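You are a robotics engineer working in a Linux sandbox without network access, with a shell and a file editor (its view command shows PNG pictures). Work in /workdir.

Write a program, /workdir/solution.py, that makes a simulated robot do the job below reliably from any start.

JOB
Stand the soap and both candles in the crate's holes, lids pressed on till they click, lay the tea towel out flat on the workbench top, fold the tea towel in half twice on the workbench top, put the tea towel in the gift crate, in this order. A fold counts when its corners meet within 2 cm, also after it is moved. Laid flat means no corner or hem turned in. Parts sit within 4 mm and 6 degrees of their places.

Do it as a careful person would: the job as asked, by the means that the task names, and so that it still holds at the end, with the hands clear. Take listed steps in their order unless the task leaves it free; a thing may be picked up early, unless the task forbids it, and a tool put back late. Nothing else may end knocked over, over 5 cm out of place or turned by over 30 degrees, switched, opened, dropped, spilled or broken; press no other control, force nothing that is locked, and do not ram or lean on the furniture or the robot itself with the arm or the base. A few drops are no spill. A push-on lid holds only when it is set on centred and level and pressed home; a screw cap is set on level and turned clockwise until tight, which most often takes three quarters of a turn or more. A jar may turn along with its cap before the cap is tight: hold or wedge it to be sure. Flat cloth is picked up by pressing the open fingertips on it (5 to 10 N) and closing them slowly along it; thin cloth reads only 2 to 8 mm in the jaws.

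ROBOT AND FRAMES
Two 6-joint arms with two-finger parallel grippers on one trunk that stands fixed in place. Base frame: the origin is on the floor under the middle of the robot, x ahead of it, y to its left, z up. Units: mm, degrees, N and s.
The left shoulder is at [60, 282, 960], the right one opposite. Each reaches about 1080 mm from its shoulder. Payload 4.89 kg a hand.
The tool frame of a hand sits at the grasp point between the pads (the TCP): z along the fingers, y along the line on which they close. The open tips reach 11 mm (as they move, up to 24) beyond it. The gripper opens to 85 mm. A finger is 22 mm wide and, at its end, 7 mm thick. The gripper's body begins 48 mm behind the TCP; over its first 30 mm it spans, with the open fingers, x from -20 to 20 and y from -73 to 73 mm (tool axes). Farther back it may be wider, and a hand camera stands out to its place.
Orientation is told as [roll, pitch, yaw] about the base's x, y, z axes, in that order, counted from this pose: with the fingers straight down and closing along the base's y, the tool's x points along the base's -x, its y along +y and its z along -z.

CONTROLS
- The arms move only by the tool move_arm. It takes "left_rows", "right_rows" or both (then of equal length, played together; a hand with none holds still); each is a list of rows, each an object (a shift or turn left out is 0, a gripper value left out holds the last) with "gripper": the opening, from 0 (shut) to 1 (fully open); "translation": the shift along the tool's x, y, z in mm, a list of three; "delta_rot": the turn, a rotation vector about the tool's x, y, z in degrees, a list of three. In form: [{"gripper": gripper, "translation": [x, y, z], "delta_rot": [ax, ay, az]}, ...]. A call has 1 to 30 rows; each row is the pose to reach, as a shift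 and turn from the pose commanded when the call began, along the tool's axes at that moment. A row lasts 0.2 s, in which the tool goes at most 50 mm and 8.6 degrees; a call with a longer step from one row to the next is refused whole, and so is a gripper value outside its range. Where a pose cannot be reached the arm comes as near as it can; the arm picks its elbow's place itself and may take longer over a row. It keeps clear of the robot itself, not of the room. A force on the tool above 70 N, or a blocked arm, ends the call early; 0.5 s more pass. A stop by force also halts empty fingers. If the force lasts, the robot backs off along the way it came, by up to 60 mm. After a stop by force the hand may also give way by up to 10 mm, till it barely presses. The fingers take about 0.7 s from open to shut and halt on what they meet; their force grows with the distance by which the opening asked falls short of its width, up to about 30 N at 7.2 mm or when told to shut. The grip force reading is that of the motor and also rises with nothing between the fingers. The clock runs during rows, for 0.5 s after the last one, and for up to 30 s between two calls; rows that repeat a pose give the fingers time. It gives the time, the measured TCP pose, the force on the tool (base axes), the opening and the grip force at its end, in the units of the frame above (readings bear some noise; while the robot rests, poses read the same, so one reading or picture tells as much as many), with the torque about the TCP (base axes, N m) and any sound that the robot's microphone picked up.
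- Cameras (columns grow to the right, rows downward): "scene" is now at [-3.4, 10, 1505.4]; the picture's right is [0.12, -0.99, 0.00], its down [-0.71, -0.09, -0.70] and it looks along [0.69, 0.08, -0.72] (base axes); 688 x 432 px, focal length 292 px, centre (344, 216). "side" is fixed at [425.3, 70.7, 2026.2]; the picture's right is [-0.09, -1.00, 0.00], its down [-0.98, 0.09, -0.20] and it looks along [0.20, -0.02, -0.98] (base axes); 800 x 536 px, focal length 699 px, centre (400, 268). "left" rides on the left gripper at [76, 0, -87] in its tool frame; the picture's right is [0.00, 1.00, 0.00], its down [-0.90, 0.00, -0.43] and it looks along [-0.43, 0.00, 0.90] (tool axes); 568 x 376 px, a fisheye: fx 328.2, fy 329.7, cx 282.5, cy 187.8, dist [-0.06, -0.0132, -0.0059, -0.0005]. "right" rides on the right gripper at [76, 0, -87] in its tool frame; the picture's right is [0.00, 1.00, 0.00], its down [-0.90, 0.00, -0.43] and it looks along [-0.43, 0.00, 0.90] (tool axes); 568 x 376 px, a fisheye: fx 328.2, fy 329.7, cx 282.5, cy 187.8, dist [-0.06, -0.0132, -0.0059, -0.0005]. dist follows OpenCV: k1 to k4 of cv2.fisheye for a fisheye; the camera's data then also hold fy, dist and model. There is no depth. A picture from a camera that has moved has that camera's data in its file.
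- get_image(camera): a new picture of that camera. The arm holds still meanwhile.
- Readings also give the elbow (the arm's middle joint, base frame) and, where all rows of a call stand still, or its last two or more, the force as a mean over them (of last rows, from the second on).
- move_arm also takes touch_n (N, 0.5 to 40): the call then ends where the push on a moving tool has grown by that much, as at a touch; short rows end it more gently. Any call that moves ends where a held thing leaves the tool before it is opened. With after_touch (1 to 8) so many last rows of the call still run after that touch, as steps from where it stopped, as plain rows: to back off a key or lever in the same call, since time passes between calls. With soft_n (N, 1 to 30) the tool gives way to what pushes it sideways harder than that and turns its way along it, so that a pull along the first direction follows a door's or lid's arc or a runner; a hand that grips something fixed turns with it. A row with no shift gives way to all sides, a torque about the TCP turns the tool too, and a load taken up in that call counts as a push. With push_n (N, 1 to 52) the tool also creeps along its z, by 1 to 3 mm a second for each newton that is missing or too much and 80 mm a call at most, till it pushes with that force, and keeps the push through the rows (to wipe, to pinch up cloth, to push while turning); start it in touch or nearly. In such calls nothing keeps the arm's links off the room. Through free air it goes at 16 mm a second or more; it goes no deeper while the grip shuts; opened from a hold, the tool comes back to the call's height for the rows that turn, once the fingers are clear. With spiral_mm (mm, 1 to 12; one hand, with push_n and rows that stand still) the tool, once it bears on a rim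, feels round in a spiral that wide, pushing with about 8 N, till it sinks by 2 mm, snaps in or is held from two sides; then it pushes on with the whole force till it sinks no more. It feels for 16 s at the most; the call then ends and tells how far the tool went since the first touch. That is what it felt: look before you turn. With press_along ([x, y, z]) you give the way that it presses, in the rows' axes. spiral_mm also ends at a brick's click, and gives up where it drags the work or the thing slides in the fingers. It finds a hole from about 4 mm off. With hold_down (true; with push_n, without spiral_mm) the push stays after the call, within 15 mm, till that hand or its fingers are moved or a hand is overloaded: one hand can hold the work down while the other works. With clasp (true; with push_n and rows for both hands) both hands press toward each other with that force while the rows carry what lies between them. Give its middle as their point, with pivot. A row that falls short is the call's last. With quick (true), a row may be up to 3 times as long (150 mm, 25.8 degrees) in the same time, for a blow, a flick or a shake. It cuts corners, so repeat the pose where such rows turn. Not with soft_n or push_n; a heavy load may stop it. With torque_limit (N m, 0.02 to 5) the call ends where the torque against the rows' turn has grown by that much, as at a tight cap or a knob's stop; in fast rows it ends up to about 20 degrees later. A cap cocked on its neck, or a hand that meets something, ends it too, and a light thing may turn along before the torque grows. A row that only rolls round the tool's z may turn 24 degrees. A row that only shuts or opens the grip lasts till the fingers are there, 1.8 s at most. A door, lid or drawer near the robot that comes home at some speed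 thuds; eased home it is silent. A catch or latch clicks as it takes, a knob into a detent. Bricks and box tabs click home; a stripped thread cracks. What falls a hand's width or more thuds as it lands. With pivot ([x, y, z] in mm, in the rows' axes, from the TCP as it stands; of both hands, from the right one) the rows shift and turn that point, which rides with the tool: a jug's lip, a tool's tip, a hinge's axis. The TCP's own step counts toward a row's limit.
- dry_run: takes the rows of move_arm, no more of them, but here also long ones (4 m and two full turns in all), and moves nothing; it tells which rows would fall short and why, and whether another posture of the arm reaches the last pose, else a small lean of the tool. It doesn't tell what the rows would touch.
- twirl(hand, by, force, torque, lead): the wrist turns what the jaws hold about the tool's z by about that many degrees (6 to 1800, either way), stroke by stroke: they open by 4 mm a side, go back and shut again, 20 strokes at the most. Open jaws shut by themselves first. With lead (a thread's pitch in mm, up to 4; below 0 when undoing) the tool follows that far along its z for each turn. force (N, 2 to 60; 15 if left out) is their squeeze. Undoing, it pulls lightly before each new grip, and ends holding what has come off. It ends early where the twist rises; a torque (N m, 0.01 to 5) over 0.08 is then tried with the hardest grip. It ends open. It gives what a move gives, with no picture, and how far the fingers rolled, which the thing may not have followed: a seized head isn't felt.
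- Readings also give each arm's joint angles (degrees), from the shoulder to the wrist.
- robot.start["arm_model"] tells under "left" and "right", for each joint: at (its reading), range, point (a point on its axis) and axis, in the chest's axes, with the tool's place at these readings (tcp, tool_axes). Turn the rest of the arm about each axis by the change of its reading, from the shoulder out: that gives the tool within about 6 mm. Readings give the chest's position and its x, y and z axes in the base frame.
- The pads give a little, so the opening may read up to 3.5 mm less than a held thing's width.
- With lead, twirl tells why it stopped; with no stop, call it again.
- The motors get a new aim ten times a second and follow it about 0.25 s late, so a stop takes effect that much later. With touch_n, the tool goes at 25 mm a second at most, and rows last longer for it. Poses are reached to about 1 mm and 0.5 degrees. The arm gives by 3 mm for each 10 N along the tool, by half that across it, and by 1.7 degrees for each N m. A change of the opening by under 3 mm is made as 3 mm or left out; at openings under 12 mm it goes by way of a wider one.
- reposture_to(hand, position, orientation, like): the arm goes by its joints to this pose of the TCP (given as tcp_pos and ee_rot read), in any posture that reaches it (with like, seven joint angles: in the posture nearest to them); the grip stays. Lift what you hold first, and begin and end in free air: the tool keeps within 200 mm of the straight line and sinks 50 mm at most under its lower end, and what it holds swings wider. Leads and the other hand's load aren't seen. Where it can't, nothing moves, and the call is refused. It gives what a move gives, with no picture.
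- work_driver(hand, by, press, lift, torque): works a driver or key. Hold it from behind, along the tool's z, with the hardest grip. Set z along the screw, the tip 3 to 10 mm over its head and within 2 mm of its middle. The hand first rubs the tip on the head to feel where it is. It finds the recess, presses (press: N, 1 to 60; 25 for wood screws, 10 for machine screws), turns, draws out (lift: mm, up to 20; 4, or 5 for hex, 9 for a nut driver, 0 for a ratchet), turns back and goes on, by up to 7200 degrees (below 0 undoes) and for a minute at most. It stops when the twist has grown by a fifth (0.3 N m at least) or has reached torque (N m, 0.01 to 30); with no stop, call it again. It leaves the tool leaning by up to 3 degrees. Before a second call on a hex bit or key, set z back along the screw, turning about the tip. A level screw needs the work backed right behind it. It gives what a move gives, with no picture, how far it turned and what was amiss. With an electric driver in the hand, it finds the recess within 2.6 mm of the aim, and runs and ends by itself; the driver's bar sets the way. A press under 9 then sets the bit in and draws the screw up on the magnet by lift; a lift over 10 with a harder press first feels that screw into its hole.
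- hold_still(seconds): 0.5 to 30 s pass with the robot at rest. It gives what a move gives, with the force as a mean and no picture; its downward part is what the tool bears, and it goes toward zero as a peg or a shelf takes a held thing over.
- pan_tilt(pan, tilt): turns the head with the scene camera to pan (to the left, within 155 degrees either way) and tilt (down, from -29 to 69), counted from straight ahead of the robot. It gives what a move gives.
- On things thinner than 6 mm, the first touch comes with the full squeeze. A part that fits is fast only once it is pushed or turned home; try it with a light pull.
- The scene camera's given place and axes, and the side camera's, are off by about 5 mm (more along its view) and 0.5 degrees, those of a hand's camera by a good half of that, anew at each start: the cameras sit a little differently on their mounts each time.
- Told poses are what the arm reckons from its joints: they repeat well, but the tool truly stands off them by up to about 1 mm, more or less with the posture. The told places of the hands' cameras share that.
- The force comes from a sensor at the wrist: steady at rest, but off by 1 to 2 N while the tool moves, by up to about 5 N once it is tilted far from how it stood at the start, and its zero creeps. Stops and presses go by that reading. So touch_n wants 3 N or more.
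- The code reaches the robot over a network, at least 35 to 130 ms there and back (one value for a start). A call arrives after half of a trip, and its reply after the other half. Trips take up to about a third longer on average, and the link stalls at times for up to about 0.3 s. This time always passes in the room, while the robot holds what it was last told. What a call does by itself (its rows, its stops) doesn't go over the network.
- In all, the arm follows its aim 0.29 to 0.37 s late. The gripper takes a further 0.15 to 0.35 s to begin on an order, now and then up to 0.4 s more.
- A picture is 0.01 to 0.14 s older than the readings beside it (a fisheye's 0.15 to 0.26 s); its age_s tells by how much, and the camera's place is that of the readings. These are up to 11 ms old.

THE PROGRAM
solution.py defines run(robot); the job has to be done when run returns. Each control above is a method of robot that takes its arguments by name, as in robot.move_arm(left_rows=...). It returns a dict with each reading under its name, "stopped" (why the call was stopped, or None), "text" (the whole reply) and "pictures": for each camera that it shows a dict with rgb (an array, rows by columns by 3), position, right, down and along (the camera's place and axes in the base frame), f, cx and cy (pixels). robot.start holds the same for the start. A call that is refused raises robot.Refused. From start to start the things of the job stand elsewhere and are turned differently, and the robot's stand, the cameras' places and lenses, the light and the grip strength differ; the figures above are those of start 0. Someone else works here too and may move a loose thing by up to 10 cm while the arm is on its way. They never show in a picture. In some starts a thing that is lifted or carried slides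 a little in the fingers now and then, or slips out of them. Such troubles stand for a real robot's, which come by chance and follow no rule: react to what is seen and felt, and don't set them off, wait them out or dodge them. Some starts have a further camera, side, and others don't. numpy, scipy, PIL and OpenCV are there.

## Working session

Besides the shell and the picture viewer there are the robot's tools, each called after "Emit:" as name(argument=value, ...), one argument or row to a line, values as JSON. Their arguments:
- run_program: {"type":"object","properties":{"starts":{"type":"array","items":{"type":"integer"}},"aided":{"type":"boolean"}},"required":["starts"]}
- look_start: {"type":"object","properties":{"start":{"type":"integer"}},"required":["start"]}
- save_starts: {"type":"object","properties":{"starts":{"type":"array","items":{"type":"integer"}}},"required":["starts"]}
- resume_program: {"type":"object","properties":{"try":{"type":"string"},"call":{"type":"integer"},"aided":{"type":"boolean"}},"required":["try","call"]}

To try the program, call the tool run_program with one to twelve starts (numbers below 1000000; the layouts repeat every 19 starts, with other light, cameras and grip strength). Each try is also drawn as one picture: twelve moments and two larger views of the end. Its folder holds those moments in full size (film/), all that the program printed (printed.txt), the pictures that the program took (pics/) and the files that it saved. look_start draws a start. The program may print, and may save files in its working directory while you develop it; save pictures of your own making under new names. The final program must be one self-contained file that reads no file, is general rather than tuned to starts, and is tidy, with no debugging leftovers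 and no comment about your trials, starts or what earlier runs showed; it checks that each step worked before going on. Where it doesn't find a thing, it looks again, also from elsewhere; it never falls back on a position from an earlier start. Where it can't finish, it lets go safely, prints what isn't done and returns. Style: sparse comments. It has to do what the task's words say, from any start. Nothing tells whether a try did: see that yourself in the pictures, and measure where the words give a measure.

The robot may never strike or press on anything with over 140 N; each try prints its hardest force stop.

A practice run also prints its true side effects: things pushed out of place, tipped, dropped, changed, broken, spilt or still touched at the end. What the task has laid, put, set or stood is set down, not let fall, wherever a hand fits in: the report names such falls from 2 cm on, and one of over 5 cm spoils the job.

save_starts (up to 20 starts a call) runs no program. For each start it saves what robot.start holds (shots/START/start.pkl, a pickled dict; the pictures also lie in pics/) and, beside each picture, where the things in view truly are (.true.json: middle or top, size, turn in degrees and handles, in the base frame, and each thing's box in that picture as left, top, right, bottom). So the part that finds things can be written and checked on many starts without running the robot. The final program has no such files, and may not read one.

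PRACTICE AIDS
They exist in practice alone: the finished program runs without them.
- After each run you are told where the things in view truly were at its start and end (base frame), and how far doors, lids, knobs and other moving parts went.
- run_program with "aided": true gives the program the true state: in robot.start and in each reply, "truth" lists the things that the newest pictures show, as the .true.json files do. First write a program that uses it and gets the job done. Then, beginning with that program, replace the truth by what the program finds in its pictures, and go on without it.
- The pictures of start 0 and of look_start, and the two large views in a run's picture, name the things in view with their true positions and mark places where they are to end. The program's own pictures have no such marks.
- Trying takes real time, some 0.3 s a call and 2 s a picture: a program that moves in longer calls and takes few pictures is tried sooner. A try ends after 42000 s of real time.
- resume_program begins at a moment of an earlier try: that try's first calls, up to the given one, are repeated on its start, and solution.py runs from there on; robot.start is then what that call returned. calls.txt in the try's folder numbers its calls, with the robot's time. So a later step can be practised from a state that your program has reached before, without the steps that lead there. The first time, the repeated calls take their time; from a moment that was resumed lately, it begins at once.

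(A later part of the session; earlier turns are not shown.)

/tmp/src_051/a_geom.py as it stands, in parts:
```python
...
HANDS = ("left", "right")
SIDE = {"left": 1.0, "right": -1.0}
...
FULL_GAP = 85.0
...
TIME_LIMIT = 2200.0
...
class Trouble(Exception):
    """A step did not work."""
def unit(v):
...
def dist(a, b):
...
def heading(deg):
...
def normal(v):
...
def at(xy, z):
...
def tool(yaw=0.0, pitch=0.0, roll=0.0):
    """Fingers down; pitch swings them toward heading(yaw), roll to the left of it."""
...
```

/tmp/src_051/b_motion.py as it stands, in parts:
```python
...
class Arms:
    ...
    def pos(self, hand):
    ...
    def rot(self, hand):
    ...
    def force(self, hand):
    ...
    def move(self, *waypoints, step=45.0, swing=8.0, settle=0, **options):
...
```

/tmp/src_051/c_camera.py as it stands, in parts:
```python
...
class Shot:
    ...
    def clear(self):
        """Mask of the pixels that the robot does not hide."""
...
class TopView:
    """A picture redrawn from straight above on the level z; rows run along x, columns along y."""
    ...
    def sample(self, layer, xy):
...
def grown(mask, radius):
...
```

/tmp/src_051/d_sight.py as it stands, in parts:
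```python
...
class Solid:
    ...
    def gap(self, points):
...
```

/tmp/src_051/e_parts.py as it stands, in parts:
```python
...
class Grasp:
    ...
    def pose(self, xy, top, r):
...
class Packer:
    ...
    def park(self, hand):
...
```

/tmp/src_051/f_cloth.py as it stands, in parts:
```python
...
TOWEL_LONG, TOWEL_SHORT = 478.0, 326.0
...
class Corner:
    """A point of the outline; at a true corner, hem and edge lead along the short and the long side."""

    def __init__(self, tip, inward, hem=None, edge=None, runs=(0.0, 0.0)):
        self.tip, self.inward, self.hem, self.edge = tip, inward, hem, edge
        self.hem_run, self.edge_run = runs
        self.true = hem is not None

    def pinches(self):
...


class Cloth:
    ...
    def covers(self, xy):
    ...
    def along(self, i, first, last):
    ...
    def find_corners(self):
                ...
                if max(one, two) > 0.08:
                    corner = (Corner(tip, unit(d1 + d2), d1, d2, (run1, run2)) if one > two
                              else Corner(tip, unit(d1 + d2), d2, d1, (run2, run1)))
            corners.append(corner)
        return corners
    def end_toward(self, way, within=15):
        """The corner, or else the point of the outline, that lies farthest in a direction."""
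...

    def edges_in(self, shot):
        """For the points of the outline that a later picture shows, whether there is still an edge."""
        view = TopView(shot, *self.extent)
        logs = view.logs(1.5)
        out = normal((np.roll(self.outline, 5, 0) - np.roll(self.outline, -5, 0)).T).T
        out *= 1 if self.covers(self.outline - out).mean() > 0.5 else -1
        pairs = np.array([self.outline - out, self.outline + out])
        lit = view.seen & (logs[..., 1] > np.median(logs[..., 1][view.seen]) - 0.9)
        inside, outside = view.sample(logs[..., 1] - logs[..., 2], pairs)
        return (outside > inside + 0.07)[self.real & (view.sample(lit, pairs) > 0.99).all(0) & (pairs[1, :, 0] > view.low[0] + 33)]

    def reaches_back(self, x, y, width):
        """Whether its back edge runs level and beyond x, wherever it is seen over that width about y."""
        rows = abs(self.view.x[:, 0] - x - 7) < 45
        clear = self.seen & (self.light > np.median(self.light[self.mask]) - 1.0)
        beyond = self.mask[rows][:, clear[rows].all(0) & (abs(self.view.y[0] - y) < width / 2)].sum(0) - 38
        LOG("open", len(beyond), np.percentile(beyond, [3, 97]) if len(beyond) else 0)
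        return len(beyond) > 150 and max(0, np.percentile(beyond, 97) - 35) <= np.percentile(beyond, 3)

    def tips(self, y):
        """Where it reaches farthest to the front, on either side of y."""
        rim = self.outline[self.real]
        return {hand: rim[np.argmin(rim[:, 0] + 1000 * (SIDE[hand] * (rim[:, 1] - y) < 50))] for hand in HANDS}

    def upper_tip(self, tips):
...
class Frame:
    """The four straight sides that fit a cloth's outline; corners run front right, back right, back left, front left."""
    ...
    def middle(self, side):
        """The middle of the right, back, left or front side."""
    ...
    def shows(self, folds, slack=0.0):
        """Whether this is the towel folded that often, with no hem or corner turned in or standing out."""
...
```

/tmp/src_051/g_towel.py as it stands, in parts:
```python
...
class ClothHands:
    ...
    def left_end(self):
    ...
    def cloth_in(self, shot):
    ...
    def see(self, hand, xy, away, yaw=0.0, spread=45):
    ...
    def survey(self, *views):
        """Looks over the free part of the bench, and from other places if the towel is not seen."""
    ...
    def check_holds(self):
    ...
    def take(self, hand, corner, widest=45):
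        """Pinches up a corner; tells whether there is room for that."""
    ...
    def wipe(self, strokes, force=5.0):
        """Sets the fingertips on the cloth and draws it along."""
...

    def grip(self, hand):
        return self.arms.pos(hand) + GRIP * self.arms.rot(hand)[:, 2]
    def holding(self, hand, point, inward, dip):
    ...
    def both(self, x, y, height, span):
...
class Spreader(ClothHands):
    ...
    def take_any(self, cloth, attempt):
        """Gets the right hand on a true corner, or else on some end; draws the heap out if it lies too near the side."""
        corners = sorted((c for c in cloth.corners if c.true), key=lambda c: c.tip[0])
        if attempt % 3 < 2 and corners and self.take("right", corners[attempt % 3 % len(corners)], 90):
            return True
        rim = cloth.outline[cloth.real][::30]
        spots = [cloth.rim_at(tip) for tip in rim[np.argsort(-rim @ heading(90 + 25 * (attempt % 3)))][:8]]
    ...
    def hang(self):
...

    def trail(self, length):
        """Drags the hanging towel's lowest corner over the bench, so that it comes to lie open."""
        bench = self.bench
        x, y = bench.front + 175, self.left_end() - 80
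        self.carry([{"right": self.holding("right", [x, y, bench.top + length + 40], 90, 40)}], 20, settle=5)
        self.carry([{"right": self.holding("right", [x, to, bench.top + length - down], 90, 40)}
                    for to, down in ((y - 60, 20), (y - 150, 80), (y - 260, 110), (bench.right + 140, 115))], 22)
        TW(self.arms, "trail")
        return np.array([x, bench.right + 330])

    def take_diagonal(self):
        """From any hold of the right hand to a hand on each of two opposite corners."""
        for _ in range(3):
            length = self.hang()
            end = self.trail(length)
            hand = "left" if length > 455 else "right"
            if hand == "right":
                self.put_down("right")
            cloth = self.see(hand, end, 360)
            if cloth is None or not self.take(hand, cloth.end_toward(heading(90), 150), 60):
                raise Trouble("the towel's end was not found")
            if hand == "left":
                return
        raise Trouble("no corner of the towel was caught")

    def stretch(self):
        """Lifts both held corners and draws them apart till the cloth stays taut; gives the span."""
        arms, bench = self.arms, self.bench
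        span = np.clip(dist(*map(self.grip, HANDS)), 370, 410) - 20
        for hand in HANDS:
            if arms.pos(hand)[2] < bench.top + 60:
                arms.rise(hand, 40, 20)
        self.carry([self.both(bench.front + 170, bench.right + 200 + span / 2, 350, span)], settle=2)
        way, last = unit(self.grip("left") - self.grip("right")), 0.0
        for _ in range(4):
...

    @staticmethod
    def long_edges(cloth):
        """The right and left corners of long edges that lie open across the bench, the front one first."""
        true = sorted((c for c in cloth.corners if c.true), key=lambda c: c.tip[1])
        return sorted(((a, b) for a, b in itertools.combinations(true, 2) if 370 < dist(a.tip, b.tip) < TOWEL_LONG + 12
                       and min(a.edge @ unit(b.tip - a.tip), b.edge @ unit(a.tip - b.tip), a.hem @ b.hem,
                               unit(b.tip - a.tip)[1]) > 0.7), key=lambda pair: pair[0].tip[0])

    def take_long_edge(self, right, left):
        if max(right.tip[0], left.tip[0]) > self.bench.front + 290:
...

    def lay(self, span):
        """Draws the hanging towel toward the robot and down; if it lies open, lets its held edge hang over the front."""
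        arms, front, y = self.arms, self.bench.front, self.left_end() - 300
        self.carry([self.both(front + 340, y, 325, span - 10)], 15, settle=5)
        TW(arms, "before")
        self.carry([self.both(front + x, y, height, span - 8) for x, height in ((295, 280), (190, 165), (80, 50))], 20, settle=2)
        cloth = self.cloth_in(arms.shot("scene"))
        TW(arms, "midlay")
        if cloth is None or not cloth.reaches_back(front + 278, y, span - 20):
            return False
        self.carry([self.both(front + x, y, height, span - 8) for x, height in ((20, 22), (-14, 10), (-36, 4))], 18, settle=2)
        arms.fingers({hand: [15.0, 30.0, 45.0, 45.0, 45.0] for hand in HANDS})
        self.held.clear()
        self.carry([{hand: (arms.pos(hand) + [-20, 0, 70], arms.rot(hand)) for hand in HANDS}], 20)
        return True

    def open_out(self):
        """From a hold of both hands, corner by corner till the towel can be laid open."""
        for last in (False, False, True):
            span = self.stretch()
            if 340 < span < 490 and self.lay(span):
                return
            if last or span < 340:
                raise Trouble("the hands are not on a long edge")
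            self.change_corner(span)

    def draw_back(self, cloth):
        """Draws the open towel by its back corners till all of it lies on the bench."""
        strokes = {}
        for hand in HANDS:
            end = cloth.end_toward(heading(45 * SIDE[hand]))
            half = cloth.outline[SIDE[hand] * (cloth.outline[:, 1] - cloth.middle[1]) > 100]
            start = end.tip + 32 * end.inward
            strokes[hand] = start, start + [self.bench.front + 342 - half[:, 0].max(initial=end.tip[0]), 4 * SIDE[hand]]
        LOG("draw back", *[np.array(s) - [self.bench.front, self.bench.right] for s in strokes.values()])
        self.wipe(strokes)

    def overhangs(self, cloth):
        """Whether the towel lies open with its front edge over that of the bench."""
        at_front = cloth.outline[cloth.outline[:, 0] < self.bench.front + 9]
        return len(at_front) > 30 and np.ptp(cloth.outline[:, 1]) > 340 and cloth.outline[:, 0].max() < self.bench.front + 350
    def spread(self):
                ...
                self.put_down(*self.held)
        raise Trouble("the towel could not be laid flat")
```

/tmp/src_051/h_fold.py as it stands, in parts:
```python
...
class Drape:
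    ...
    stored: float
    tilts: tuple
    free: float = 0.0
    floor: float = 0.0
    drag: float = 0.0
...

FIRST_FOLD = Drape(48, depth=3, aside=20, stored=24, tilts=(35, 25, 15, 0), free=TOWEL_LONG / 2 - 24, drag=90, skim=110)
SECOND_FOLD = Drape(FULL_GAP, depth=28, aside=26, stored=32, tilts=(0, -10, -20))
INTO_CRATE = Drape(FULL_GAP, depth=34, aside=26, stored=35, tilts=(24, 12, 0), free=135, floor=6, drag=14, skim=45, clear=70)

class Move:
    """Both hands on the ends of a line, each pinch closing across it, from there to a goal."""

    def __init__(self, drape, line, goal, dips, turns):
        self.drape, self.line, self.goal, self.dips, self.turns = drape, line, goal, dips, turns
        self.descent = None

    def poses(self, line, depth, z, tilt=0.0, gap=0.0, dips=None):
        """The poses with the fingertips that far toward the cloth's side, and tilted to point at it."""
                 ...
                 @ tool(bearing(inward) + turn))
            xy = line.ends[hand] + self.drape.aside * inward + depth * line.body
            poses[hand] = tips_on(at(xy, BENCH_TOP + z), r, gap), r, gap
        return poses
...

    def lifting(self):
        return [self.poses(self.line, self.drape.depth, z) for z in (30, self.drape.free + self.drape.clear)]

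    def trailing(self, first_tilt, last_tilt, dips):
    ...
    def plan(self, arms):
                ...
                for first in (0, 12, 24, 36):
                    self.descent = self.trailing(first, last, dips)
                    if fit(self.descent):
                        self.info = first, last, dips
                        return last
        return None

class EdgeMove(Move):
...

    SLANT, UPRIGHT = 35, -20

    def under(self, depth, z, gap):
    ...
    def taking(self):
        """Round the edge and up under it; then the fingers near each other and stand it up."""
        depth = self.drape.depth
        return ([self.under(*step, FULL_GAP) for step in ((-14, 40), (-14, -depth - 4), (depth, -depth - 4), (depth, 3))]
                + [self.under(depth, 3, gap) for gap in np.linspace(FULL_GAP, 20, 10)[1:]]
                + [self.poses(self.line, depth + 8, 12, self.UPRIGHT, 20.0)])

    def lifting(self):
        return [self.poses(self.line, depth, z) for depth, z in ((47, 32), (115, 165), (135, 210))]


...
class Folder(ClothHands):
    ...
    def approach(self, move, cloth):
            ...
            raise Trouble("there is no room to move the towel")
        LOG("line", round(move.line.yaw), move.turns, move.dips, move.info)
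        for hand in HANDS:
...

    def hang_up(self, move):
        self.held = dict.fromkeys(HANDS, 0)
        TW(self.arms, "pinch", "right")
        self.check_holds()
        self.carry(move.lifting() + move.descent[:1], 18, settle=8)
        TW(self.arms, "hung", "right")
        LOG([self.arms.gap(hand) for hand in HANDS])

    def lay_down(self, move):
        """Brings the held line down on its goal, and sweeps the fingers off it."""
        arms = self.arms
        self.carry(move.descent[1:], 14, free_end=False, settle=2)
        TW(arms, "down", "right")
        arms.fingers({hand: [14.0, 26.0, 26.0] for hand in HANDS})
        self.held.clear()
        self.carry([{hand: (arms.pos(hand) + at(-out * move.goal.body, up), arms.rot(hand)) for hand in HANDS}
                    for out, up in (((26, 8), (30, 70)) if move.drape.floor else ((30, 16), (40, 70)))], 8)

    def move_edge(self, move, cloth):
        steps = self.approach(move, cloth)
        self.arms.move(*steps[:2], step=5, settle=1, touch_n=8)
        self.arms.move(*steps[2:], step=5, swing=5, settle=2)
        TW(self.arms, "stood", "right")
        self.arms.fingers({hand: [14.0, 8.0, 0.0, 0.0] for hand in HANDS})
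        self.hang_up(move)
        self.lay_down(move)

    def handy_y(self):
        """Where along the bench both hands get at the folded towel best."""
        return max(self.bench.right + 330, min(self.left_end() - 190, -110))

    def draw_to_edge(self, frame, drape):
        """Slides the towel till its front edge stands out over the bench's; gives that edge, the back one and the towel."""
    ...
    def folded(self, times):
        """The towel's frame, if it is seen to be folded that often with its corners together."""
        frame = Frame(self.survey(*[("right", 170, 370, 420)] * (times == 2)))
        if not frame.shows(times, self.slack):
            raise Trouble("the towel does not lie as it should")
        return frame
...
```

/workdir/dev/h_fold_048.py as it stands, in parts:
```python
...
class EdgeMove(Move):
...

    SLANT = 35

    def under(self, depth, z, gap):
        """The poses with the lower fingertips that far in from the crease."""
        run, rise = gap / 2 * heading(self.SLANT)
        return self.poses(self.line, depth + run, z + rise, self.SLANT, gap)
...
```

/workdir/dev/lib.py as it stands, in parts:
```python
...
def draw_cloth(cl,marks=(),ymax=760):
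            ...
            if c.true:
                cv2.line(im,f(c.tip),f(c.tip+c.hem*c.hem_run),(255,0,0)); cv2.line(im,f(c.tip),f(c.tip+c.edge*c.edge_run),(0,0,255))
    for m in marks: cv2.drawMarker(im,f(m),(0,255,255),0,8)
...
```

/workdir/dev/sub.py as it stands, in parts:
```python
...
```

View /workdir/viz/m.png

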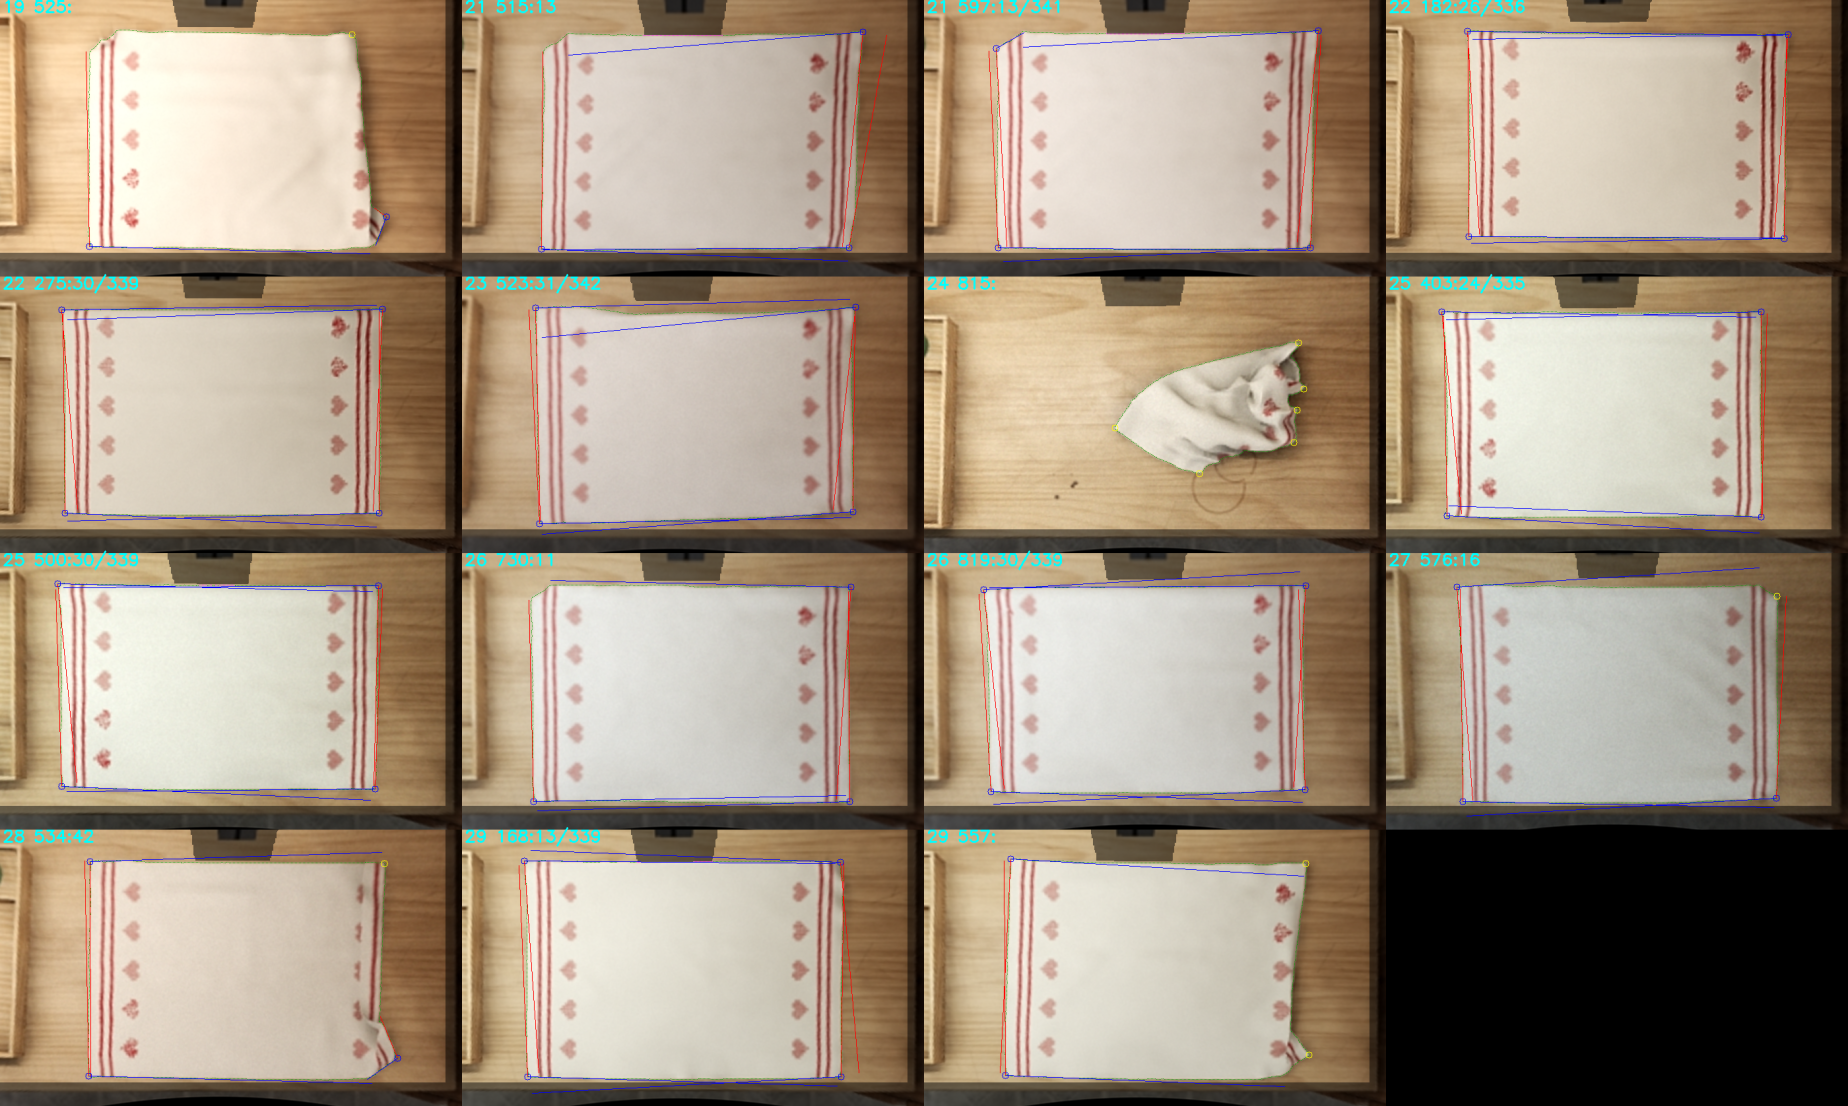

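```bash
cd /workdir; cp -r src /tmp/src_052; cd dev; cat > /tmp/e1.py <<'E'
from sub import sub
sub('../src/f_cloth.py',[
('''        self.hem_run, self.edge_run = runs
        self.true = hem is not None
''','''        self.true, self.run = hem is not None, run
'''),
('''    """A point of the outline; at a true corner, hem and edge lead along the short and the long side."""

    def __init__(self, tip, inward, hem=None, edge=None, runs=(0.0, 0.0)):''',
'''    """A point of the outline. At a true corner, hem and edge lead along the short and the long side, straight for a run."""

    def __init__(self, tip, inward, hem=None, edge=None, run=0.0):'''),
('''                    corner = (Corner(tip, unit(d1 + d2), d1, d2, (run1, run2)) if one > two
                              else Corner(tip, unit(d1 + d2), d2, d1, (run2, run1)))
''','''                    corner = Corner(tip, unit(d1 + d2), *((d1, d2) if one > two else (d2, d1)), min(run1, run2, 120))
'''),
(('    def edges_in(self, shot):','    def reaches_back'),'''    def edges_in(self, shot):
        """For the points of the outline that a later picture shows, whether there is still an edge, low or high."""
        out = normal((np.roll(self.outline, 5, 0) - np.roll(self.outline, -5, 0)).T).T
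        out *= 1 if self.covers(self.outline - out).mean() > 0.5 else -1
        pairs = np.array([self.outline - out, self.outline + out])
        edge, shown = False, self.real & (pairs[1, :, 0] > self.view.low[0] + 33)
        for height in (0, 14):
            view = TopView(shot, *self.extent[:2], self.view.z + height)
            logs = view.logs(1.5)
            lit = view.seen & (logs[..., 1] > np.median(logs[..., 1][view.seen]) - 0.9)
            inside, outside = view.sample(logs[..., 1] - logs[..., 2], pairs)
            edge, shown = edge | (outside > inside + 0.07), shown & (view.sample(lit, pairs) > 0.99).all(0)
        return edge[shown]

    def creased(self):
        """Whether a dark line runs across it, as along a flap that has fallen back."""
        light = ndimage.gaussian_filter1d(self.view.logs(1.0)[..., 0], 2.5, axis=1)
        dark = cv2.morphologyEx(light, cv2.MORPH_BLACKHAT, np.ones((11, 1), np.uint8))
        plain = ~(grown(self.red > 0.1, 7) | grown(~(self.mask & self.seen), 14))
        lines = (dark * plain).max(0)[plain.sum(0) > 60]
        LOG("creased", 1000 * np.percentile(lines, 60) if len(lines) else None)
        return len(lines) > 0 and np.percentile(lines, 60) > 0.035

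'''),
])
sub('../src/g_towel.py',[
('''    def grip(self, hand):''','''    def draw_back(self, cloth, back, *views):
        """Draws a towel that hangs over the front by its back corners, till they are that far in; gives it as seen then."""
        front = self.bench.front
        for _ in range(3):
            if (cloth.outline[:, 0] < front + 8).sum() < 30 or cloth.outline[:, 0].max() > front + back + 8:
                break
            strokes = {}
            for hand in HANDS:
                end = cloth.end_toward(heading(45 * SIDE[hand]))
                half = cloth.outline[SIDE[hand] * (cloth.outline[:, 1] - cloth.middle[1]) > 80]
                start = end.tip + 32 * end.inward
                strokes[hand] = start, start + [front + back - half[:, 0].max(initial=end.tip[0]), 4 * SIDE[hand]]
            LOG("draw back", *[np.array(s) - [self.bench.front, self.bench.right] for s in strokes.values()])
            self.wipe(strokes)
            cloth = self.survey(*views)
        return cloth

    def grip(self, hand):'''),
('''        corners = sorted((c for c in cloth.corners if c.true), key=lambda c: c.tip[0])
        if attempt % 3 < 2 and corners and self.take("right", corners[attempt % 3 % len(corners)], 90):
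            return True
''','''        corners = sorted((c for c in cloth.corners if c.true), key=lambda c: 0.1 * c.tip[0] - c.run)
        if attempt % 3 < 2 and any(self.take("right", corner, 90) for corner in corners[attempt % 3:] + corners[:1]):
            return True
'''),
(('    def trail(self, length):','    def stretch(self):'),'''    def trail(self, length):
        """Skims the hanging towel's lowest corner over the bench till it comes to lie open; gives that corner."""
        bench = self.bench
        x, first, last = bench.front + 175, self.left_end() - 70, bench.right + 130
        for inward in (90, 55, 125):
            for legs in ((first, 60), (first, 30)), ((last + 85, -55), (last, -115)):
                self.carry([{"right": self.holding("right", [x, y, bench.top + length + up], inward, 40)}
                            for y, up in legs], 22, settle=4)
            TW(self.arms, "trail")
            cloth = self.see("left", (x, last + 150), 360)
            if cloth is None:
                raise Trouble("the towel's end was not found")
            end = cloth.end_toward(heading(90), 25)
            LOG("lowest", end.tip - [bench.front, bench.right], end.true, end.run)
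            if end.true or inward == 125:
                return end
            self.packer.park("left")

    def take_diagonal(self):
        """From any hold of the right hand to a hand on each of two opposite corners."""
        for _ in range(3):
            length = self.hang()
            hand = "left" if length > 455 else "right"
            end = self.trail((length + 515) / 2 if hand == "left" else length)
            if hand == "right":
                self.packer.park("left")
                self.put_down("right")
            if not self.take(hand, end, 60):
                raise Trouble("there is no room to take the towel's end")
            if hand == "left":
                return
        raise Trouble("no corner of the towel was caught")

'''),
(('    @staticmethod\n    def long_edges','    def take_long_edge'),'''    @staticmethod
    def long_edges(cloth):
        """The right and left corners of long edges that lie open across the bench, the front one first."""
        true = sorted((c for c in cloth.corners if c.run > 55), key=lambda c: c.tip[1])
        return sorted(((a, b) for a, b in itertools.combinations(true, 2) if 370 < dist(a.tip, b.tip) < TOWEL_LONG + 12
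                       and min(a.edge @ unit(b.tip - a.tip), b.edge @ unit(a.tip - b.tip), a.hem @ b.hem,
                               unit(b.tip - a.tip)[1]) > 0.7), key=lambda pair: pair[0].tip[0])

'''),
(('    def lay(self, span):','        raise Trouble("the towel could not be laid flat")'),'''    def lay(self, span):
        """Skims the hanging towel toward the robot and lays it down; if it lies open, with the held edge over the front."""
        arms, front, y = self.arms, self.bench.front, self.left_end() - 300

        def draw(*points):
            self.carry([self.both(front + x, y, height, span - 9) for x, height in points], 18, settle=4)

        draw((345, 325), (345, 293))
        TW(arms, "before")
        draw((195, 245), (20, 50), (-36, 4))
        cloth = self.cloth_in(arms.shot("scene"))
        TW(arms, "midlay")
        if cloth is None or not cloth.reaches_back(front + 225, y, span - 20):
            draw((0, 40), (90, 25))
        arms.fingers({hand: [15.0, 30.0, 45.0, 45.0, 45.0] for hand in HANDS})
        self.held.clear()
        self.carry([{hand: (arms.pos(hand) + [-20, 0, 70], arms.rot(hand)) for hand in HANDS}], 20)

    def open_out(self, diagonal):
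        """From a hold of both hands, corner by corner till the towel can be laid open."""
        for _ in range(3):
            span = self.stretch()
            if span < 340:
                break
            if span < 490 and not diagonal:
                return self.lay(span)
            self.change_corner(span)
            diagonal = False
        raise Trouble("the hands are not on a long edge")

    def spread(self):
        """Works on the towel till it is seen to lie flat; gives its frame."""
        while self.arms.state["t"] < TIME_LIMIT:
            cloth = self.survey()
            try:
                if np.ptp(cloth.outline[:, 1]) > 340:
                    cloth = self.draw_back(cloth, 342)
                frame = Frame(cloth)
                if frame.shows(0):
                    self.again = 0
                    return frame
                edges = self.long_edges(cloth) if cloth.area > 0.4 * TOWEL_LONG * TOWEL_SHORT else []
                if edges and self.again < 3:
                    self.again += 1
                    self.take_long_edge(*edges[(self.again - 1) % len(edges)])
                    self.open_out(False)
                else:
                    self.afresh, self.again = self.afresh + 1, 0
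                    if self.take_any(cloth, self.afresh - 1):
                        self.take_diagonal()
                        self.open_out(True)
            except Trouble:
                TW(self.arms, "trouble")
                self.put_down(*self.held)
'''),
])
sub('../src/h_fold.py',[
('drag=90, skim=110)','drag=120, skim=140)'),
('depth=28, aside=26, stored=32, tilts=(0, -10, -20))','depth=28, aside=26, stored=38, tilts=(10, 0, -10, -20))'),
('''        self.descent = None

    def poses''','''        self.tilting, self.slack = None, 0.0

    def poses'''),
('''            xy = line.ends[hand] + self.drape.aside * inward + depth * line.body
''','''            xy = line.ends[hand] + (self.drape.aside - self.slack * (hand == "right")) * inward + depth * line.body
'''),
('''                    self.descent = self.trailing(first, last, dips)
                    if fit(self.descent):
                        self.info = first, last, dips
                        return last
''','''                    self.tilting = first, last, dips
                    if fit(self.trailing(*self.tilting)):
                        return last
'''),
('''    SLANT, UPRIGHT = 35, -20
''','''    SLANT, UPRIGHT = 45, -20
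'''),
('''        depth = self.drape.depth
        return ([self.under(*step, FULL_GAP) for step in ((-14, 40), (-14, -depth - 4), (depth, -depth - 4), (depth, 3))]
                + [self.under(depth, 3, gap) for gap in np.linspace(FULL_GAP, 20, 10)[1:]]
                + [self.poses(self.line, depth + 8, 12, self.UPRIGHT, 20.0)])

    def lifting(self):
        return [self.poses(self.line, depth, z) for depth, z in ((47, 32), (115, 165), (135, 210))]
''','''        depth, low = self.drape.depth, 16 - FULL_GAP * heading(self.SLANT)[1]
        return ([self.under(*step, FULL_GAP) for step in ((-14, 40), (-14, low), (depth, low), (depth, 3))]
                + [self.under(depth, 3, gap) for gap in np.linspace(FULL_GAP, 20, 10)[1:]]
                + [self.poses(self.line, depth + 10, 14, self.UPRIGHT, 20.0)])

    def shutting(self):
        """The outer fingers close on the inner ones, which would else drag the cloth along."""
        return [self.poses(self.line, self.drape.depth + 20 - gap / 2, 14, self.UPRIGHT, gap) for gap in (14.0, 8.0, 0.0, 0.0, 0.0)]

    def lifting(self):
        return [self.poses(self.line, depth, z) for depth, z in ((57, 32), (115, 165), (135, 210))]
'''),
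('''    def lifting(self):
        return [self.poses(self.line, 45, 26)]
''','''    SLANT = 35

    def lifting(self):
        return [self.poses(self.line, 55, 28)]
'''),
('move.dips, move.info)','move.dips, move.tilting)'),
(('    def hang_up(self, move):','    def handy_y'),'''    def hang_up(self, move):
        """Lifts the pinched line, and takes up the slack between the hands."""
        arms, self.held = self.arms, dict.fromkeys(HANDS, 0)
        TW(arms, "pinch", "right")
        self.check_holds()
        self.carry(move.lifting() + move.trailing(*move.tilting)[:1], 18, settle=4)
        p, r = arms.pose("right")
        arms.play(arms.plan([{"right": (p - at(20 * move.goal.way, 0), r)}], 1.5), touch_n=3)
        move.slack = max((p - arms.pos("right"))[:2] @ move.goal.way - 4, 0.0)
        LOG("slack", (p - arms.pos("right"))[:2] @ move.goal.way, [arms.force(hand).round(1).tolist() for hand in HANDS], [arms.gap(hand) for hand in HANDS])
        TW(arms, "hung", "right")

    def lay_down(self, move):
        """Brings the held line down on its goal, and sweeps the fingers off it."""
        arms = self.arms
        self.carry(move.trailing(*move.tilting), 14, free_end=False, settle=2)
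        TW(arms, "down", "right")
        arms.fingers({hand: [14.0, 26.0, 26.0] for hand in HANDS})
        self.held.clear()
        self.carry([{hand: (arms.pos(hand) + at(-out * move.goal.body, up), arms.rot(hand)) for hand in HANDS}
                    for out, up in move.drape.sweep], 8)

    def move_edge(self, move, cloth):
        steps = self.approach(move, cloth)
        self.arms.move(*steps[:2], step=5, settle=1, touch_n=8)
        self.arms.move(*steps[2:], step=5, swing=5, settle=2)
        TW(self.arms, "stood", "right")
        self.arms.play(move.shutting())
        self.hang_up(move)
        self.lay_down(move)

'''),
('''    tilts: tuple
''','''    tilts: tuple
    sweep: tuple
'''),
(('FIRST_FOLD = ','\n\nclass Move:'),'''FIRST_FOLD = Drape(48, depth=3, aside=20, stored=24, tilts=(35, 25, 15, 0), sweep=((30, 16), (40, 70)),
                   free=TOWEL_LONG / 2 - 24, drag=120, skim=140)
SECOND_FOLD = Drape(FULL_GAP, depth=28, aside=26, stored=38, tilts=(10, 0, -10, -20), sweep=((6, 8), (42, 14), (48, 70)))
INTO_CRATE = Drape(FULL_GAP, depth=34, aside=26, stored=33, tilts=(24, 12, 0), sweep=((26, 8), (30, 70)),
                   free=137, floor=6, drag=14, skim=45, clear=70)
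'''),
('''        frame = Frame(self.survey(*[("right", 170, 370, 420)] * (times == 2)))
        if not frame.shows(times, self.slack):
''','''        views = [("right", 170, 370, 420)] * (times == 2)
        frame = Frame(self.draw_back(self.survey(*views), 220 if times == 2 else 344, *views))
        if not frame.shows(times, self.slack) or times == 2 and frame.cloth.creased():
'''),
])
E
PYTHONPATH=. python3 /tmp/e1.py; sed -i 's/c.hem\*c.hem_run/c.hem*c.run/; s/c.edge\*c.edge_run/c.edge*c.run/' lib.py; grep -n "hem_run\|edge_run\|descent\|\.info" ../src/*; cat f2.py par.sh; cat fake.py
```

```text
../src/h_fold.py:75:        """Finds the descent with the most tilt at its end; gives that tilt, or None if the arms have no room."""
from fake import *
import traceback,time
class FF:
    def __init__(s,B,x0,y0,dx,dy):
        o=np.array([B.front+x0,B.right+y0]); s.corners=o+np.array([[0,0],[dx,0],[dx,dy],[0,dy]]); s.cloth=type('C',(),dict(print_middle=lambda c:[0,1],middle=[0,0],edges_in=lambda c,e:np.ones(9,bool)))(); s.sides=np.array([dx,dy,dx,dy],float)
    yaw=Frame.yaw
    middle=Frame.middle
    def shows(s,*a): return True
    def edges_in(s,e): return np.ones(9,bool)
def step(name,f,out,a):
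    a.least=1e9; t=time.time()
    try: f(); out.append('%s %.0f(%.0fs)'%(name,a.least,time.time()-t))
    except Exception as e: out.append('%s FAIL %s @%s'%(name,str(e)[:30],' '.join('%s:%d'%(q.name,q.lineno) for q in traceback.extract_tb(e.__traceback__)[2:-1])))
which=sys.argv[2].split(',') if len(sys.argv)>2 else os.environ.get('STEPS','edge,lay,wipe,f1,f2,crate').split(',')
for s in range(int(sys.argv[1]),19,2):
    B=true_bench(s); a=FA(B); P=Packer(a); P.crate=true_crate(s); P.filled={k:[True]*len(v) for k,v in P.filled.items()}
    P.left_limit=lambda:B.right+986
    home=P.crate; pend=[]; out=[]; g['LOG']=lambda *v:None
    def lac():
        if pend: P.crate=pend.pop()
        assert a.look('left',at(P.crate.xy,766),330,0); B.loose=P.crate.walls()+P.packed(); return type('S',(),{'hand':'left'})
    real=P.slide_crate
    def slide(goal,w): pend[:]=[goal,P.crate]; real(goal,w); pend.clear()
    P.slide_crate=slide; P.look_at_crate=lac; B.loose=P.crate.walls()+P.packed()
    of=a.fingers
    def fing(gaps,**o):
        of(gaps,**o)
        if pend and gaps.get('left')==[0.0]*3: a.state['left_finger_gap']=6
    a.fingers=fing
    step('room',lambda:(P.park('right'),P.make_room(640)),out,a)
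    S=Spreader(a,P); F=Folder(a,P); logs=[]
    g['LOG']=lambda *v:logs.append(v)
    le=S.left_end()-B.right; y0=le-300-239
    cs=[Corner(np.array([B.front+16,B.right+y0]),heading(45),heading(0),heading(90)),Corner(np.array([B.front+16,B.right+y0+478]),heading(-45),heading(0),heading(-90))]
    FC.view=type('V',(),dict(x=np.full(9000,B.front+215),y=np.full(9000,B.right+le-300))); FC.mask=FC.seen=np.ones(9000,bool); FC.corner_near=lambda s,xy,w:min(s.corners,key=lambda c:dist(c.tip,xy))
    S.cloth_in=lambda sh:FC(cs)
    if 'edge' in which:
        step('survey',lambda:S.survey(),out,a)
        step('edge',lambda:S.take_long_edge(*cs),out,a)
        a.taut=[464,464]
        step('lay',lambda:S.lay(S.stretch()) or 1/0,out,a); S.held.clear()
    if 'wipe' in which:
        step('wipe',lambda:(S.survey(),S.wipe({h:(np.array([B.front+225,B.right+y]),np.array([B.front+320,B.right+y])) for h,y in(('right',y0+23),('left',y0+455))})),out,a)
    fr=FF(B,16,y0,326,478); F.cloth_in=lambda sh:fr; g['Frame']=lambda c:c
    if 'f1' in which: step('f1',lambda:(F.survey(),F.fold_once(fr)),out,a); F.held.clear()
    ys=[v for v in logs if v[0]=='line']
    Y=float(os.environ.get('Y',500))
    fr=FF(B,14,Y-239,330,239)
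    ow=F.wipe
    def wp(st):
        ow(st); fr.corners=fr.corners+np.mean([e-s for s,e in st.values()],0)
    F.wipe=wp
    if 'f2' in which: step('f2',lambda:(F.survey(),F.fold_again(fr)),out,a); F.held.clear()
    yy=max(Y-120+B.right,F.handy_y())-B.right
    fr=FF(B,130,yy-120,168,239)
    if 'turn' in which: step('turn',lambda:(F.survey(('right',170,370,420)),F.turn_round(fr)),out,a)
    if os.environ.get('T'): fr=FF(B,41,F.handy_y()-B.right-120,168,239)
    if 'crate' in which: step('crate',lambda:(F.survey(('right',170,370,420)),F.put_in_crate(fr),P.park('right'),P.park('left')),out,a)
    if 'out' in which:
        room=P.crate.compartment(); cl=type('C',(),{})(); cl.mask=np.ones((70,70),bool); cl.points=np.tile(room.xy,(700,1))
        F.look_closer=lambda h,c:c
        step('out',lambda:(P.look_at_crate(),a.look('left',at(room.xy,746),360,gap=0.) or 1/0,F.take_out(cl)),out,a)
    step('home',lambda:(P.slide_crate(home,10),P.park('left')),out,a)
    info=[v for v in logs if v[0] in("line","bring","turn")]
    print('%2d'%s,round(B.front),round(B.right),' '.join(out),str(info).replace(' ','').replace("'",''),flush=True)
export OMP_NUM_THREADS=1 OPENBLAS_NUM_THREADS=1; (timeout 500 python3 $1 0 > /tmp/a0.txt 2>&1 &  timeout 500 python3 $1 1 > /tmp/a1.txt 2>&1; wait); cat /tmp/a0.txt /tmp/a1.txt | sort | cut -c1-260
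from lib import *
import builtins
g=Arms.play.__globals__
g['LOG']=lambda *a:None; g['TW']=lambda *a:None
class FR:
    start={}
    class Refused(Exception): pass
class FA(Arms):
    def __init__(s,B):
        super().__init__(FR); s.bench=B; s.state={'stopped':None}; s.least=1e9; s.rows=0; s.taut=None
        for h in HANDS: s.put(h,np.array([B.front-70,SIDE[h]*330,1060.]),tool()); s.state[h+'_finger_gap']=85; s.state[h+'_wrist_force']=[0,0,0]
    def put(s,h,p,r):
        s.state[h+'_tcp_pos']=np.array(p); s.state[h+'_ee_rot']=Rotation.from_matrix(r@FINGERS_DOWN.T).as_euler('xyz',degrees=True)
    def play(s,rows,**o):
        for row in rows:
            s.least=min(s.least,s.clearance(row)); s.rows+=1
            for h,(p,r,*gp) in row.items():
                s.put(h,p,r)
                if gp: s.state[h+"_finger_gap"]=max(gp[0],2.4)
            if 'touch_n' in o and s.taut and dist(s.pos('left'),s.pos('right'))>s.taut[0]: s.taut.pop(0); return 'touch'
    def fingers(s,gaps,**o):
        for h,v in gaps.items(): s.state[h+'_finger_gap']=max(v[-1],2.4)
    def call(s,*a,**k): return s.state
    def shot(s,c): return 'shot'
def benches():
    return sorted({(round(true_bench(s).front),round(true_bench(s).right)) for s in range(19)})
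def world(f,r):
    B=Bench(f,r,740.); a=FA(B); P=Packer(a); P.crate=Crate((f+210,r+640+153),90); B.loose=P.crate.walls(); return B,a,P
def corner(B,x,y,inw,left=True):
    e,h=heading(inw+45),heading(inw-45)
    return Corner(np.array([B.front+x,B.right+y],float),heading(inw),*( (h,e) if left else (e,h)),(80,80))
class FC:
    found=True
    def __init__(s,cs): s.corners=cs
    def covers(s,xy): return [True]
    def end_toward(s,w): return max(s.corners,key=lambda c:c.tip@w)

def _ex(s,cs):
    s.corners=cs; s.outline=np.array([c.tip+d for c in cs for d in ([0,0],[40,60],[90,100],[150,110])]).repeat(30,0); s.real=np.ones(len(s.outline),bool); s.middle=s.outline.mean(0) if cs else 0
FC.__init__=_ex
FC.rim_at=lambda s,t:Corner(t,heading(-80))
```

```bash
cd /workdir/dev; cat > /tmp/e2.py <<'E'
from sub import sub
sub('../src/h_fold.py',[('stored=38, tilts=(10','stored=44, tilts=(10'),('stored=33, tilts=(24','stored=39, tilts=(24'),('free=137, floor=6','free=131, floor=6')])
sub('f2.py',[("S.lay(S.stretch()) or 1/0","S.lay(S.stretch())"),
("    if 'edge' in which:","""    FC.reaches_back=lambda *a:False
    if 'trail' in which:
        for turn in (0,180):
            e=Corner(np.array([B.front+175,B.right+270]),heading(-90)); FC.end_toward=lambda s,w,n:e
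            S.held={'right':turn}; a.put('right',*S.holding('right',[B.front+175,B.right+330,1310],90,40)); P.park('left')
            step('trail',lambda:S.trail(515),out,a)
            step('take',lambda:S.take('left',e,60) or 1/0,out,a); S.held.clear()
            for h in HANDS: a.put(h,np.array([B.front-70,SIDE[h]*330,1060.]),tool())
    if 'edge' in which:"""),
("F.cloth_in=lambda sh:fr;","F.cloth_in=lambda sh:fr; F.draw_back=lambda c,*a:c; fr.cloth.creased=lambda:False;"),
])
sub('fake.py',[("(80,80))","80)")])
E
PYTHONPATH=. python3 /tmp/e2.py; STEPS=trail,edge,f1,f2,crate bash par.sh f2.py
```

```text
      ~~~~~~~~~~~~~~~~~~~~~~~~~~~~~~~~~~~~~~~~~~~~~~~~~~~~~~~^^^
      ~~~~~~~~~~~~~~~~~~~~~~~~~~~~~~~~~~~~~~~~~~~~~~~~~~~~~~~^^^
    B=true_bench(s); a=FA(B); P=Packer(a); P.crate=true_crate(s); P.filled={k:[True]*len(v) for k,v in P.filled.items()}
    B=true_bench(s); a=FA(B); P=Packer(a); P.crate=true_crate(s); P.filled={k:[True]*len(v) for k,v in P.filled.items()}
    b=[t for t in things(s%19) if t['name']=='workbench top'][0]['top']
    b=[t for t in things(s%19) if t['name']=='workbench top'][0]['top']
  File "/workdir/dev/f2.py", line 16, in <module>
  File "/workdir/dev/f2.py", line 16, in <module>
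  File "/workdir/dev/lib.py", line 12, in true_bench
  File "/workdir/dev/lib.py", line 12, in true_bench
IndexError: list index out of range
IndexError: list index out of range
Traceback (most recent call last):
Traceback (most recent call last):
```

```bash
cd /workdir/dev; cat room.py; ls ../shots | head -30; cd ..; STEPS=trail,edge,f1,f2,crate bash dev/par.sh dev/f2.py
```

```text
import json,glob,numpy as np,cv2
def things(s):
    T=[]
    for f in glob.glob(f'shots/{s}/pics/*.true.json'): T+=json.load(open(f))['things']
    return T
def rect(c,a,w,h):
    u=np.array([np.cos(np.radians(a)),np.sin(np.radians(a))]);v=np.array([-u[1],u[0]])
    return np.array([c+i*w/2*u+j*h/2*v for i,j in((1,1),(-1,1),(-1,-1),(1,-1))])
def sep(P,Q):
    best=-1e9
    for A,B in((P,Q),(Q,P)):
        for i in range(4):
            e=A[(i+1)%4]-A[i];n=np.array([e[1],-e[0]])/np.linalg.norm(e)
            best=max(best,((B-A[i])@n).min())
    return best
if __name__=='__main__':
  W=np.full((250*5,480*4,3),255,np.uint8)
  for s in range(19):
    T=things(s);b=[t for t in T if t['name']=='workbench top'][0]['top'];c=[t for t in T if t['name']=='gift crate' and 'centre' in t][0]
    o=np.array([b[0]-229.5,b[1]-590]);Q=rect(np.array(c['centre'][:2])-o,c['yaw'],306,304)
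    best=(-1e9,)
    for a in range(-20,21,2):
        for x in range(150,300,5):
            for y in range(230,340,2):
                P=rect(np.array([x,y]),90+a,500,300)
                m=min(P[:,0].min(),430-P[:,0].max(),P[:,1].min(),sep(P,Q))
                if m>best[0]+0.5 or (m>best[0] and abs(a)<abs(best[1])): best=(m,a,x,y,P)
    print(s,'bench',o,'crate',np.array(c['centre'][:2])-o,c['yaw'],'free',Q[:,1].min().round(),'best margin',np.round(best[:4],1))
    f=lambda P:np.column_stack([(s%4)*480+470-P[:,1]*.38,(s//4)*250+220-P[:,0]*.38]).astype(np.int32)
    cv2.polylines(W,[f(rect(np.array([229.5,590]),0,459,1180)),f(Q)],True,(0,0,0));cv2.polylines(W,[f(best[4])],True,(0,0,255));cv2.putText(W,str(s),((s%4)*480+30,(s//4)*250+80),0,1,(0,0,0))
  cv2.imwrite('viz/m.png',W)
0
1
10
11
12
13
14
15
16
17
18
2
3
4
5
6
7
8
9
 0 568 -530 room 18(0s) trail -1000(1s) take FAIL the towel is not where it was @take:1718 trail -1000(1s) take FAIL the towel is not where it was @take:1718 survey 78(0s) edge 32(0s) lay 22(1s) f1 21(5s) f2 23(2s) crate 18(15s) home 18(0s) [(line,180,(0,180),
 1 518 -380 room 18(1s) trail -1000(1s) take FAIL the towel is not where it was @take:1718 trail -1000(1s) take FAIL the towel is not where it was @take:1718 survey 11(0s) edge 44(0s) lay 21(1s) f1 20(7s) f2 23(2s) crate 18(4s) home 18(1s) [(line,0,(180,0),(10
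 2 418 -580 room 17(1s) trail 20(1s) take FAIL the towel is not where it was @take:1718 trail 24(1s) take FAIL the towel is not where it was @take:1718 survey 85(0s) edge 21(0s) lay 21(1s) f1 12(5s) f2 23(2s) crate 18(2s) home 17(1s) [(line,180,(0,180),(-10,10
 3 468 -480 room 31(0s) trail -1000(1s) take FAIL the towel is not where it was @take:1718 trail -1000(1s) take FAIL the towel is not where it was @take:1718 survey 42(0s) edge 22(0s) lay 22(1s) f1 21(7s) f2 23(2s) crate 19(2s) home 31(0s) [(line,180,(0,180),(
 4 518 -480 room 83(0s) trail -1000(1s) take FAIL the towel is not where it was @take:1718 trail -1000(1s) take FAIL the towel is not where it was @take:1718 survey 43(0s) edge 28(0s) lay 23(1s) f1 21(5s) f2 23(2s) crate 19(15s) home 21(0s) [(line,180,(0,180),
 5 518 -480 room 33(1s) trail -1000(1s) take FAIL the towel is not where it was @take:1718 trail -1000(1s) take FAIL the towel is not where it was @take:1718 survey 42(0s) edge 22(0s) lay 22(1s) f1 21(4s) f2 23(2s) crate 19(2s) home 33(1s) [(line,180,(0,180),(
 6 418 -430 room 18(0s) trail -1000(1s) take FAIL the towel is not where it was @take:1718 trail -1000(1s) take FAIL the towel is not where it was @take:1718 survey 17(0s) edge 47(0s) lay 22(1s) f1 24(9s) f2 21(2s) crate 18(8s) home 18(0s) [(line,0,(180,0),(10
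 7 418 -530 room 18(0s) trail 20(1s) take FAIL the towel is not where it was @take:1718 trail 24(1s) take FAIL the towel is not where it was @take:1718 survey 78(0s) edge 37(0s) lay 22(1s) f1 22(7s) f2 23(2s) crate 18(7s) home 18(0s) [(line,180,(0,180),(-10,10
 8 518 -480 room 17(0s) trail -1000(1s) take FAIL the towel is not where it was @take:1718 trail -1000(1s) take FAIL the towel is not where it was @take:1718 survey 42(0s) edge 22(0s) lay 22(1s) f1 21(4s) f2 23(2s) crate 18(9s) home 17(0s) [(line,180,(0,180),(
 9 468 -480 room 18(1s) trail -1000(1s) take FAIL the towel is not where it was @take:1718 trail -1000(1s) take FAIL the towel is not where it was @take:1718 survey 42(0s) edge 22(0s) lay 22(1s) f1 21(7s) f2 23(2s) crate 18(2s) home 18(1s) [(line,180,(0,180),(
10 418 -480 room 84(0s) trail -1000(1s) take FAIL the towel is not where it was @take:1718 trail -1000(1s) take FAIL the towel is not where it was @take:1718 survey 42(0s) edge 27(0s) lay 23(1s) f1 23(9s) f2 23(2s) crate 19(2s) home 31(0s) [(line,0,(180,0),(10
11 468 -380 room 18(0s) trail -1000(1s) take FAIL the towel is not where it was @take:1718 trail -1000(1s) take FAIL the towel is not where it was @take:1718 survey 7(0s) edge 43(0s) lay 22(1s) f1 17(8s) f2 18(2s) crate 18(15s) home 18(0s) [(line,0,(180,0),(10
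12 418 -480 room 18(0s) trail -1000(1s) take FAIL the towel is not where it was @take:1718 trail -1000(1s) take FAIL the towel is not where it was @take:1718 survey 42(0s) edge 22(0s) lay 22(1s) f1 23(9s) f2 23(2s) crate 18(7s) home 18(0s) [(line,0,(180,0),(10
13 418 -380 room 18(0s) trail -1000(1s) take FAIL the towel is not where it was @take:1718 trail -1000(1s) take FAIL the towel is not where it was @take:1718 survey 12(0s) edge 42(0s) lay 22(1s) f1 23(9s) f2 12(2s) crate 17(2s) home 18(0s) [(line,0,(180,0),(10
14 418 -430 room 18(0s) trail -1000(1s) take FAIL the towel is not where it was @take:1718 trail -1000(1s) take FAIL the towel is not where it was @take:1718 survey 17(0s) edge 47(0s) lay 22(1s) f1 24(8s) f2 21(2s) crate 18(8s) home 18(0s) [(line,0,(180,0),(10
15 468 -480 room 18(1s) trail -1000(1s) take FAIL the towel is not where it was @take:1718 trail -1000(1s) take FAIL the towel is not where it was @take:1718 survey 42(0s) edge 22(0s) lay 22(1s) f1 21(7s) f2 23(2s) crate 18(2s) home 18(1s) [(line,180,(0,180),(
16 568 -480 room 83(0s) trail -1000(1s) take FAIL the towel is not where it was @take:1718 trail -1000(1s) take FAIL the towel is not where it was @take:1718 survey 43(0s) edge 28(0s) lay 24(1s) f1 22(5s) f2 23(2s) crate 19(2s) home 31(0s) [(line,180,(0,180),(
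17 468 -530 room 18(0s) trail -1000(1s) take FAIL the towel is not where it was @take:1718 trail -1000(1s) take FAIL the towel is not where it was @take:1718 survey 78(0s) edge 35(0s) lay 22(1s) f1 23(5s) f2 23(2s) crate 18(2s) home 18(0s) [(line,180,(0,180),(
18 418 -530 room 52(1s) trail 20(1s) take FAIL the towel is not where it was @take:1718 trail 24(1s) take FAIL the towel is not where it was @take:1718 survey 78(0s) edge 37(0s) lay 22(1s) f1 22(7s) f2 23(2s) crate 19(2s) home 52(1s) [(line,180,(0,180),(-10,10
```

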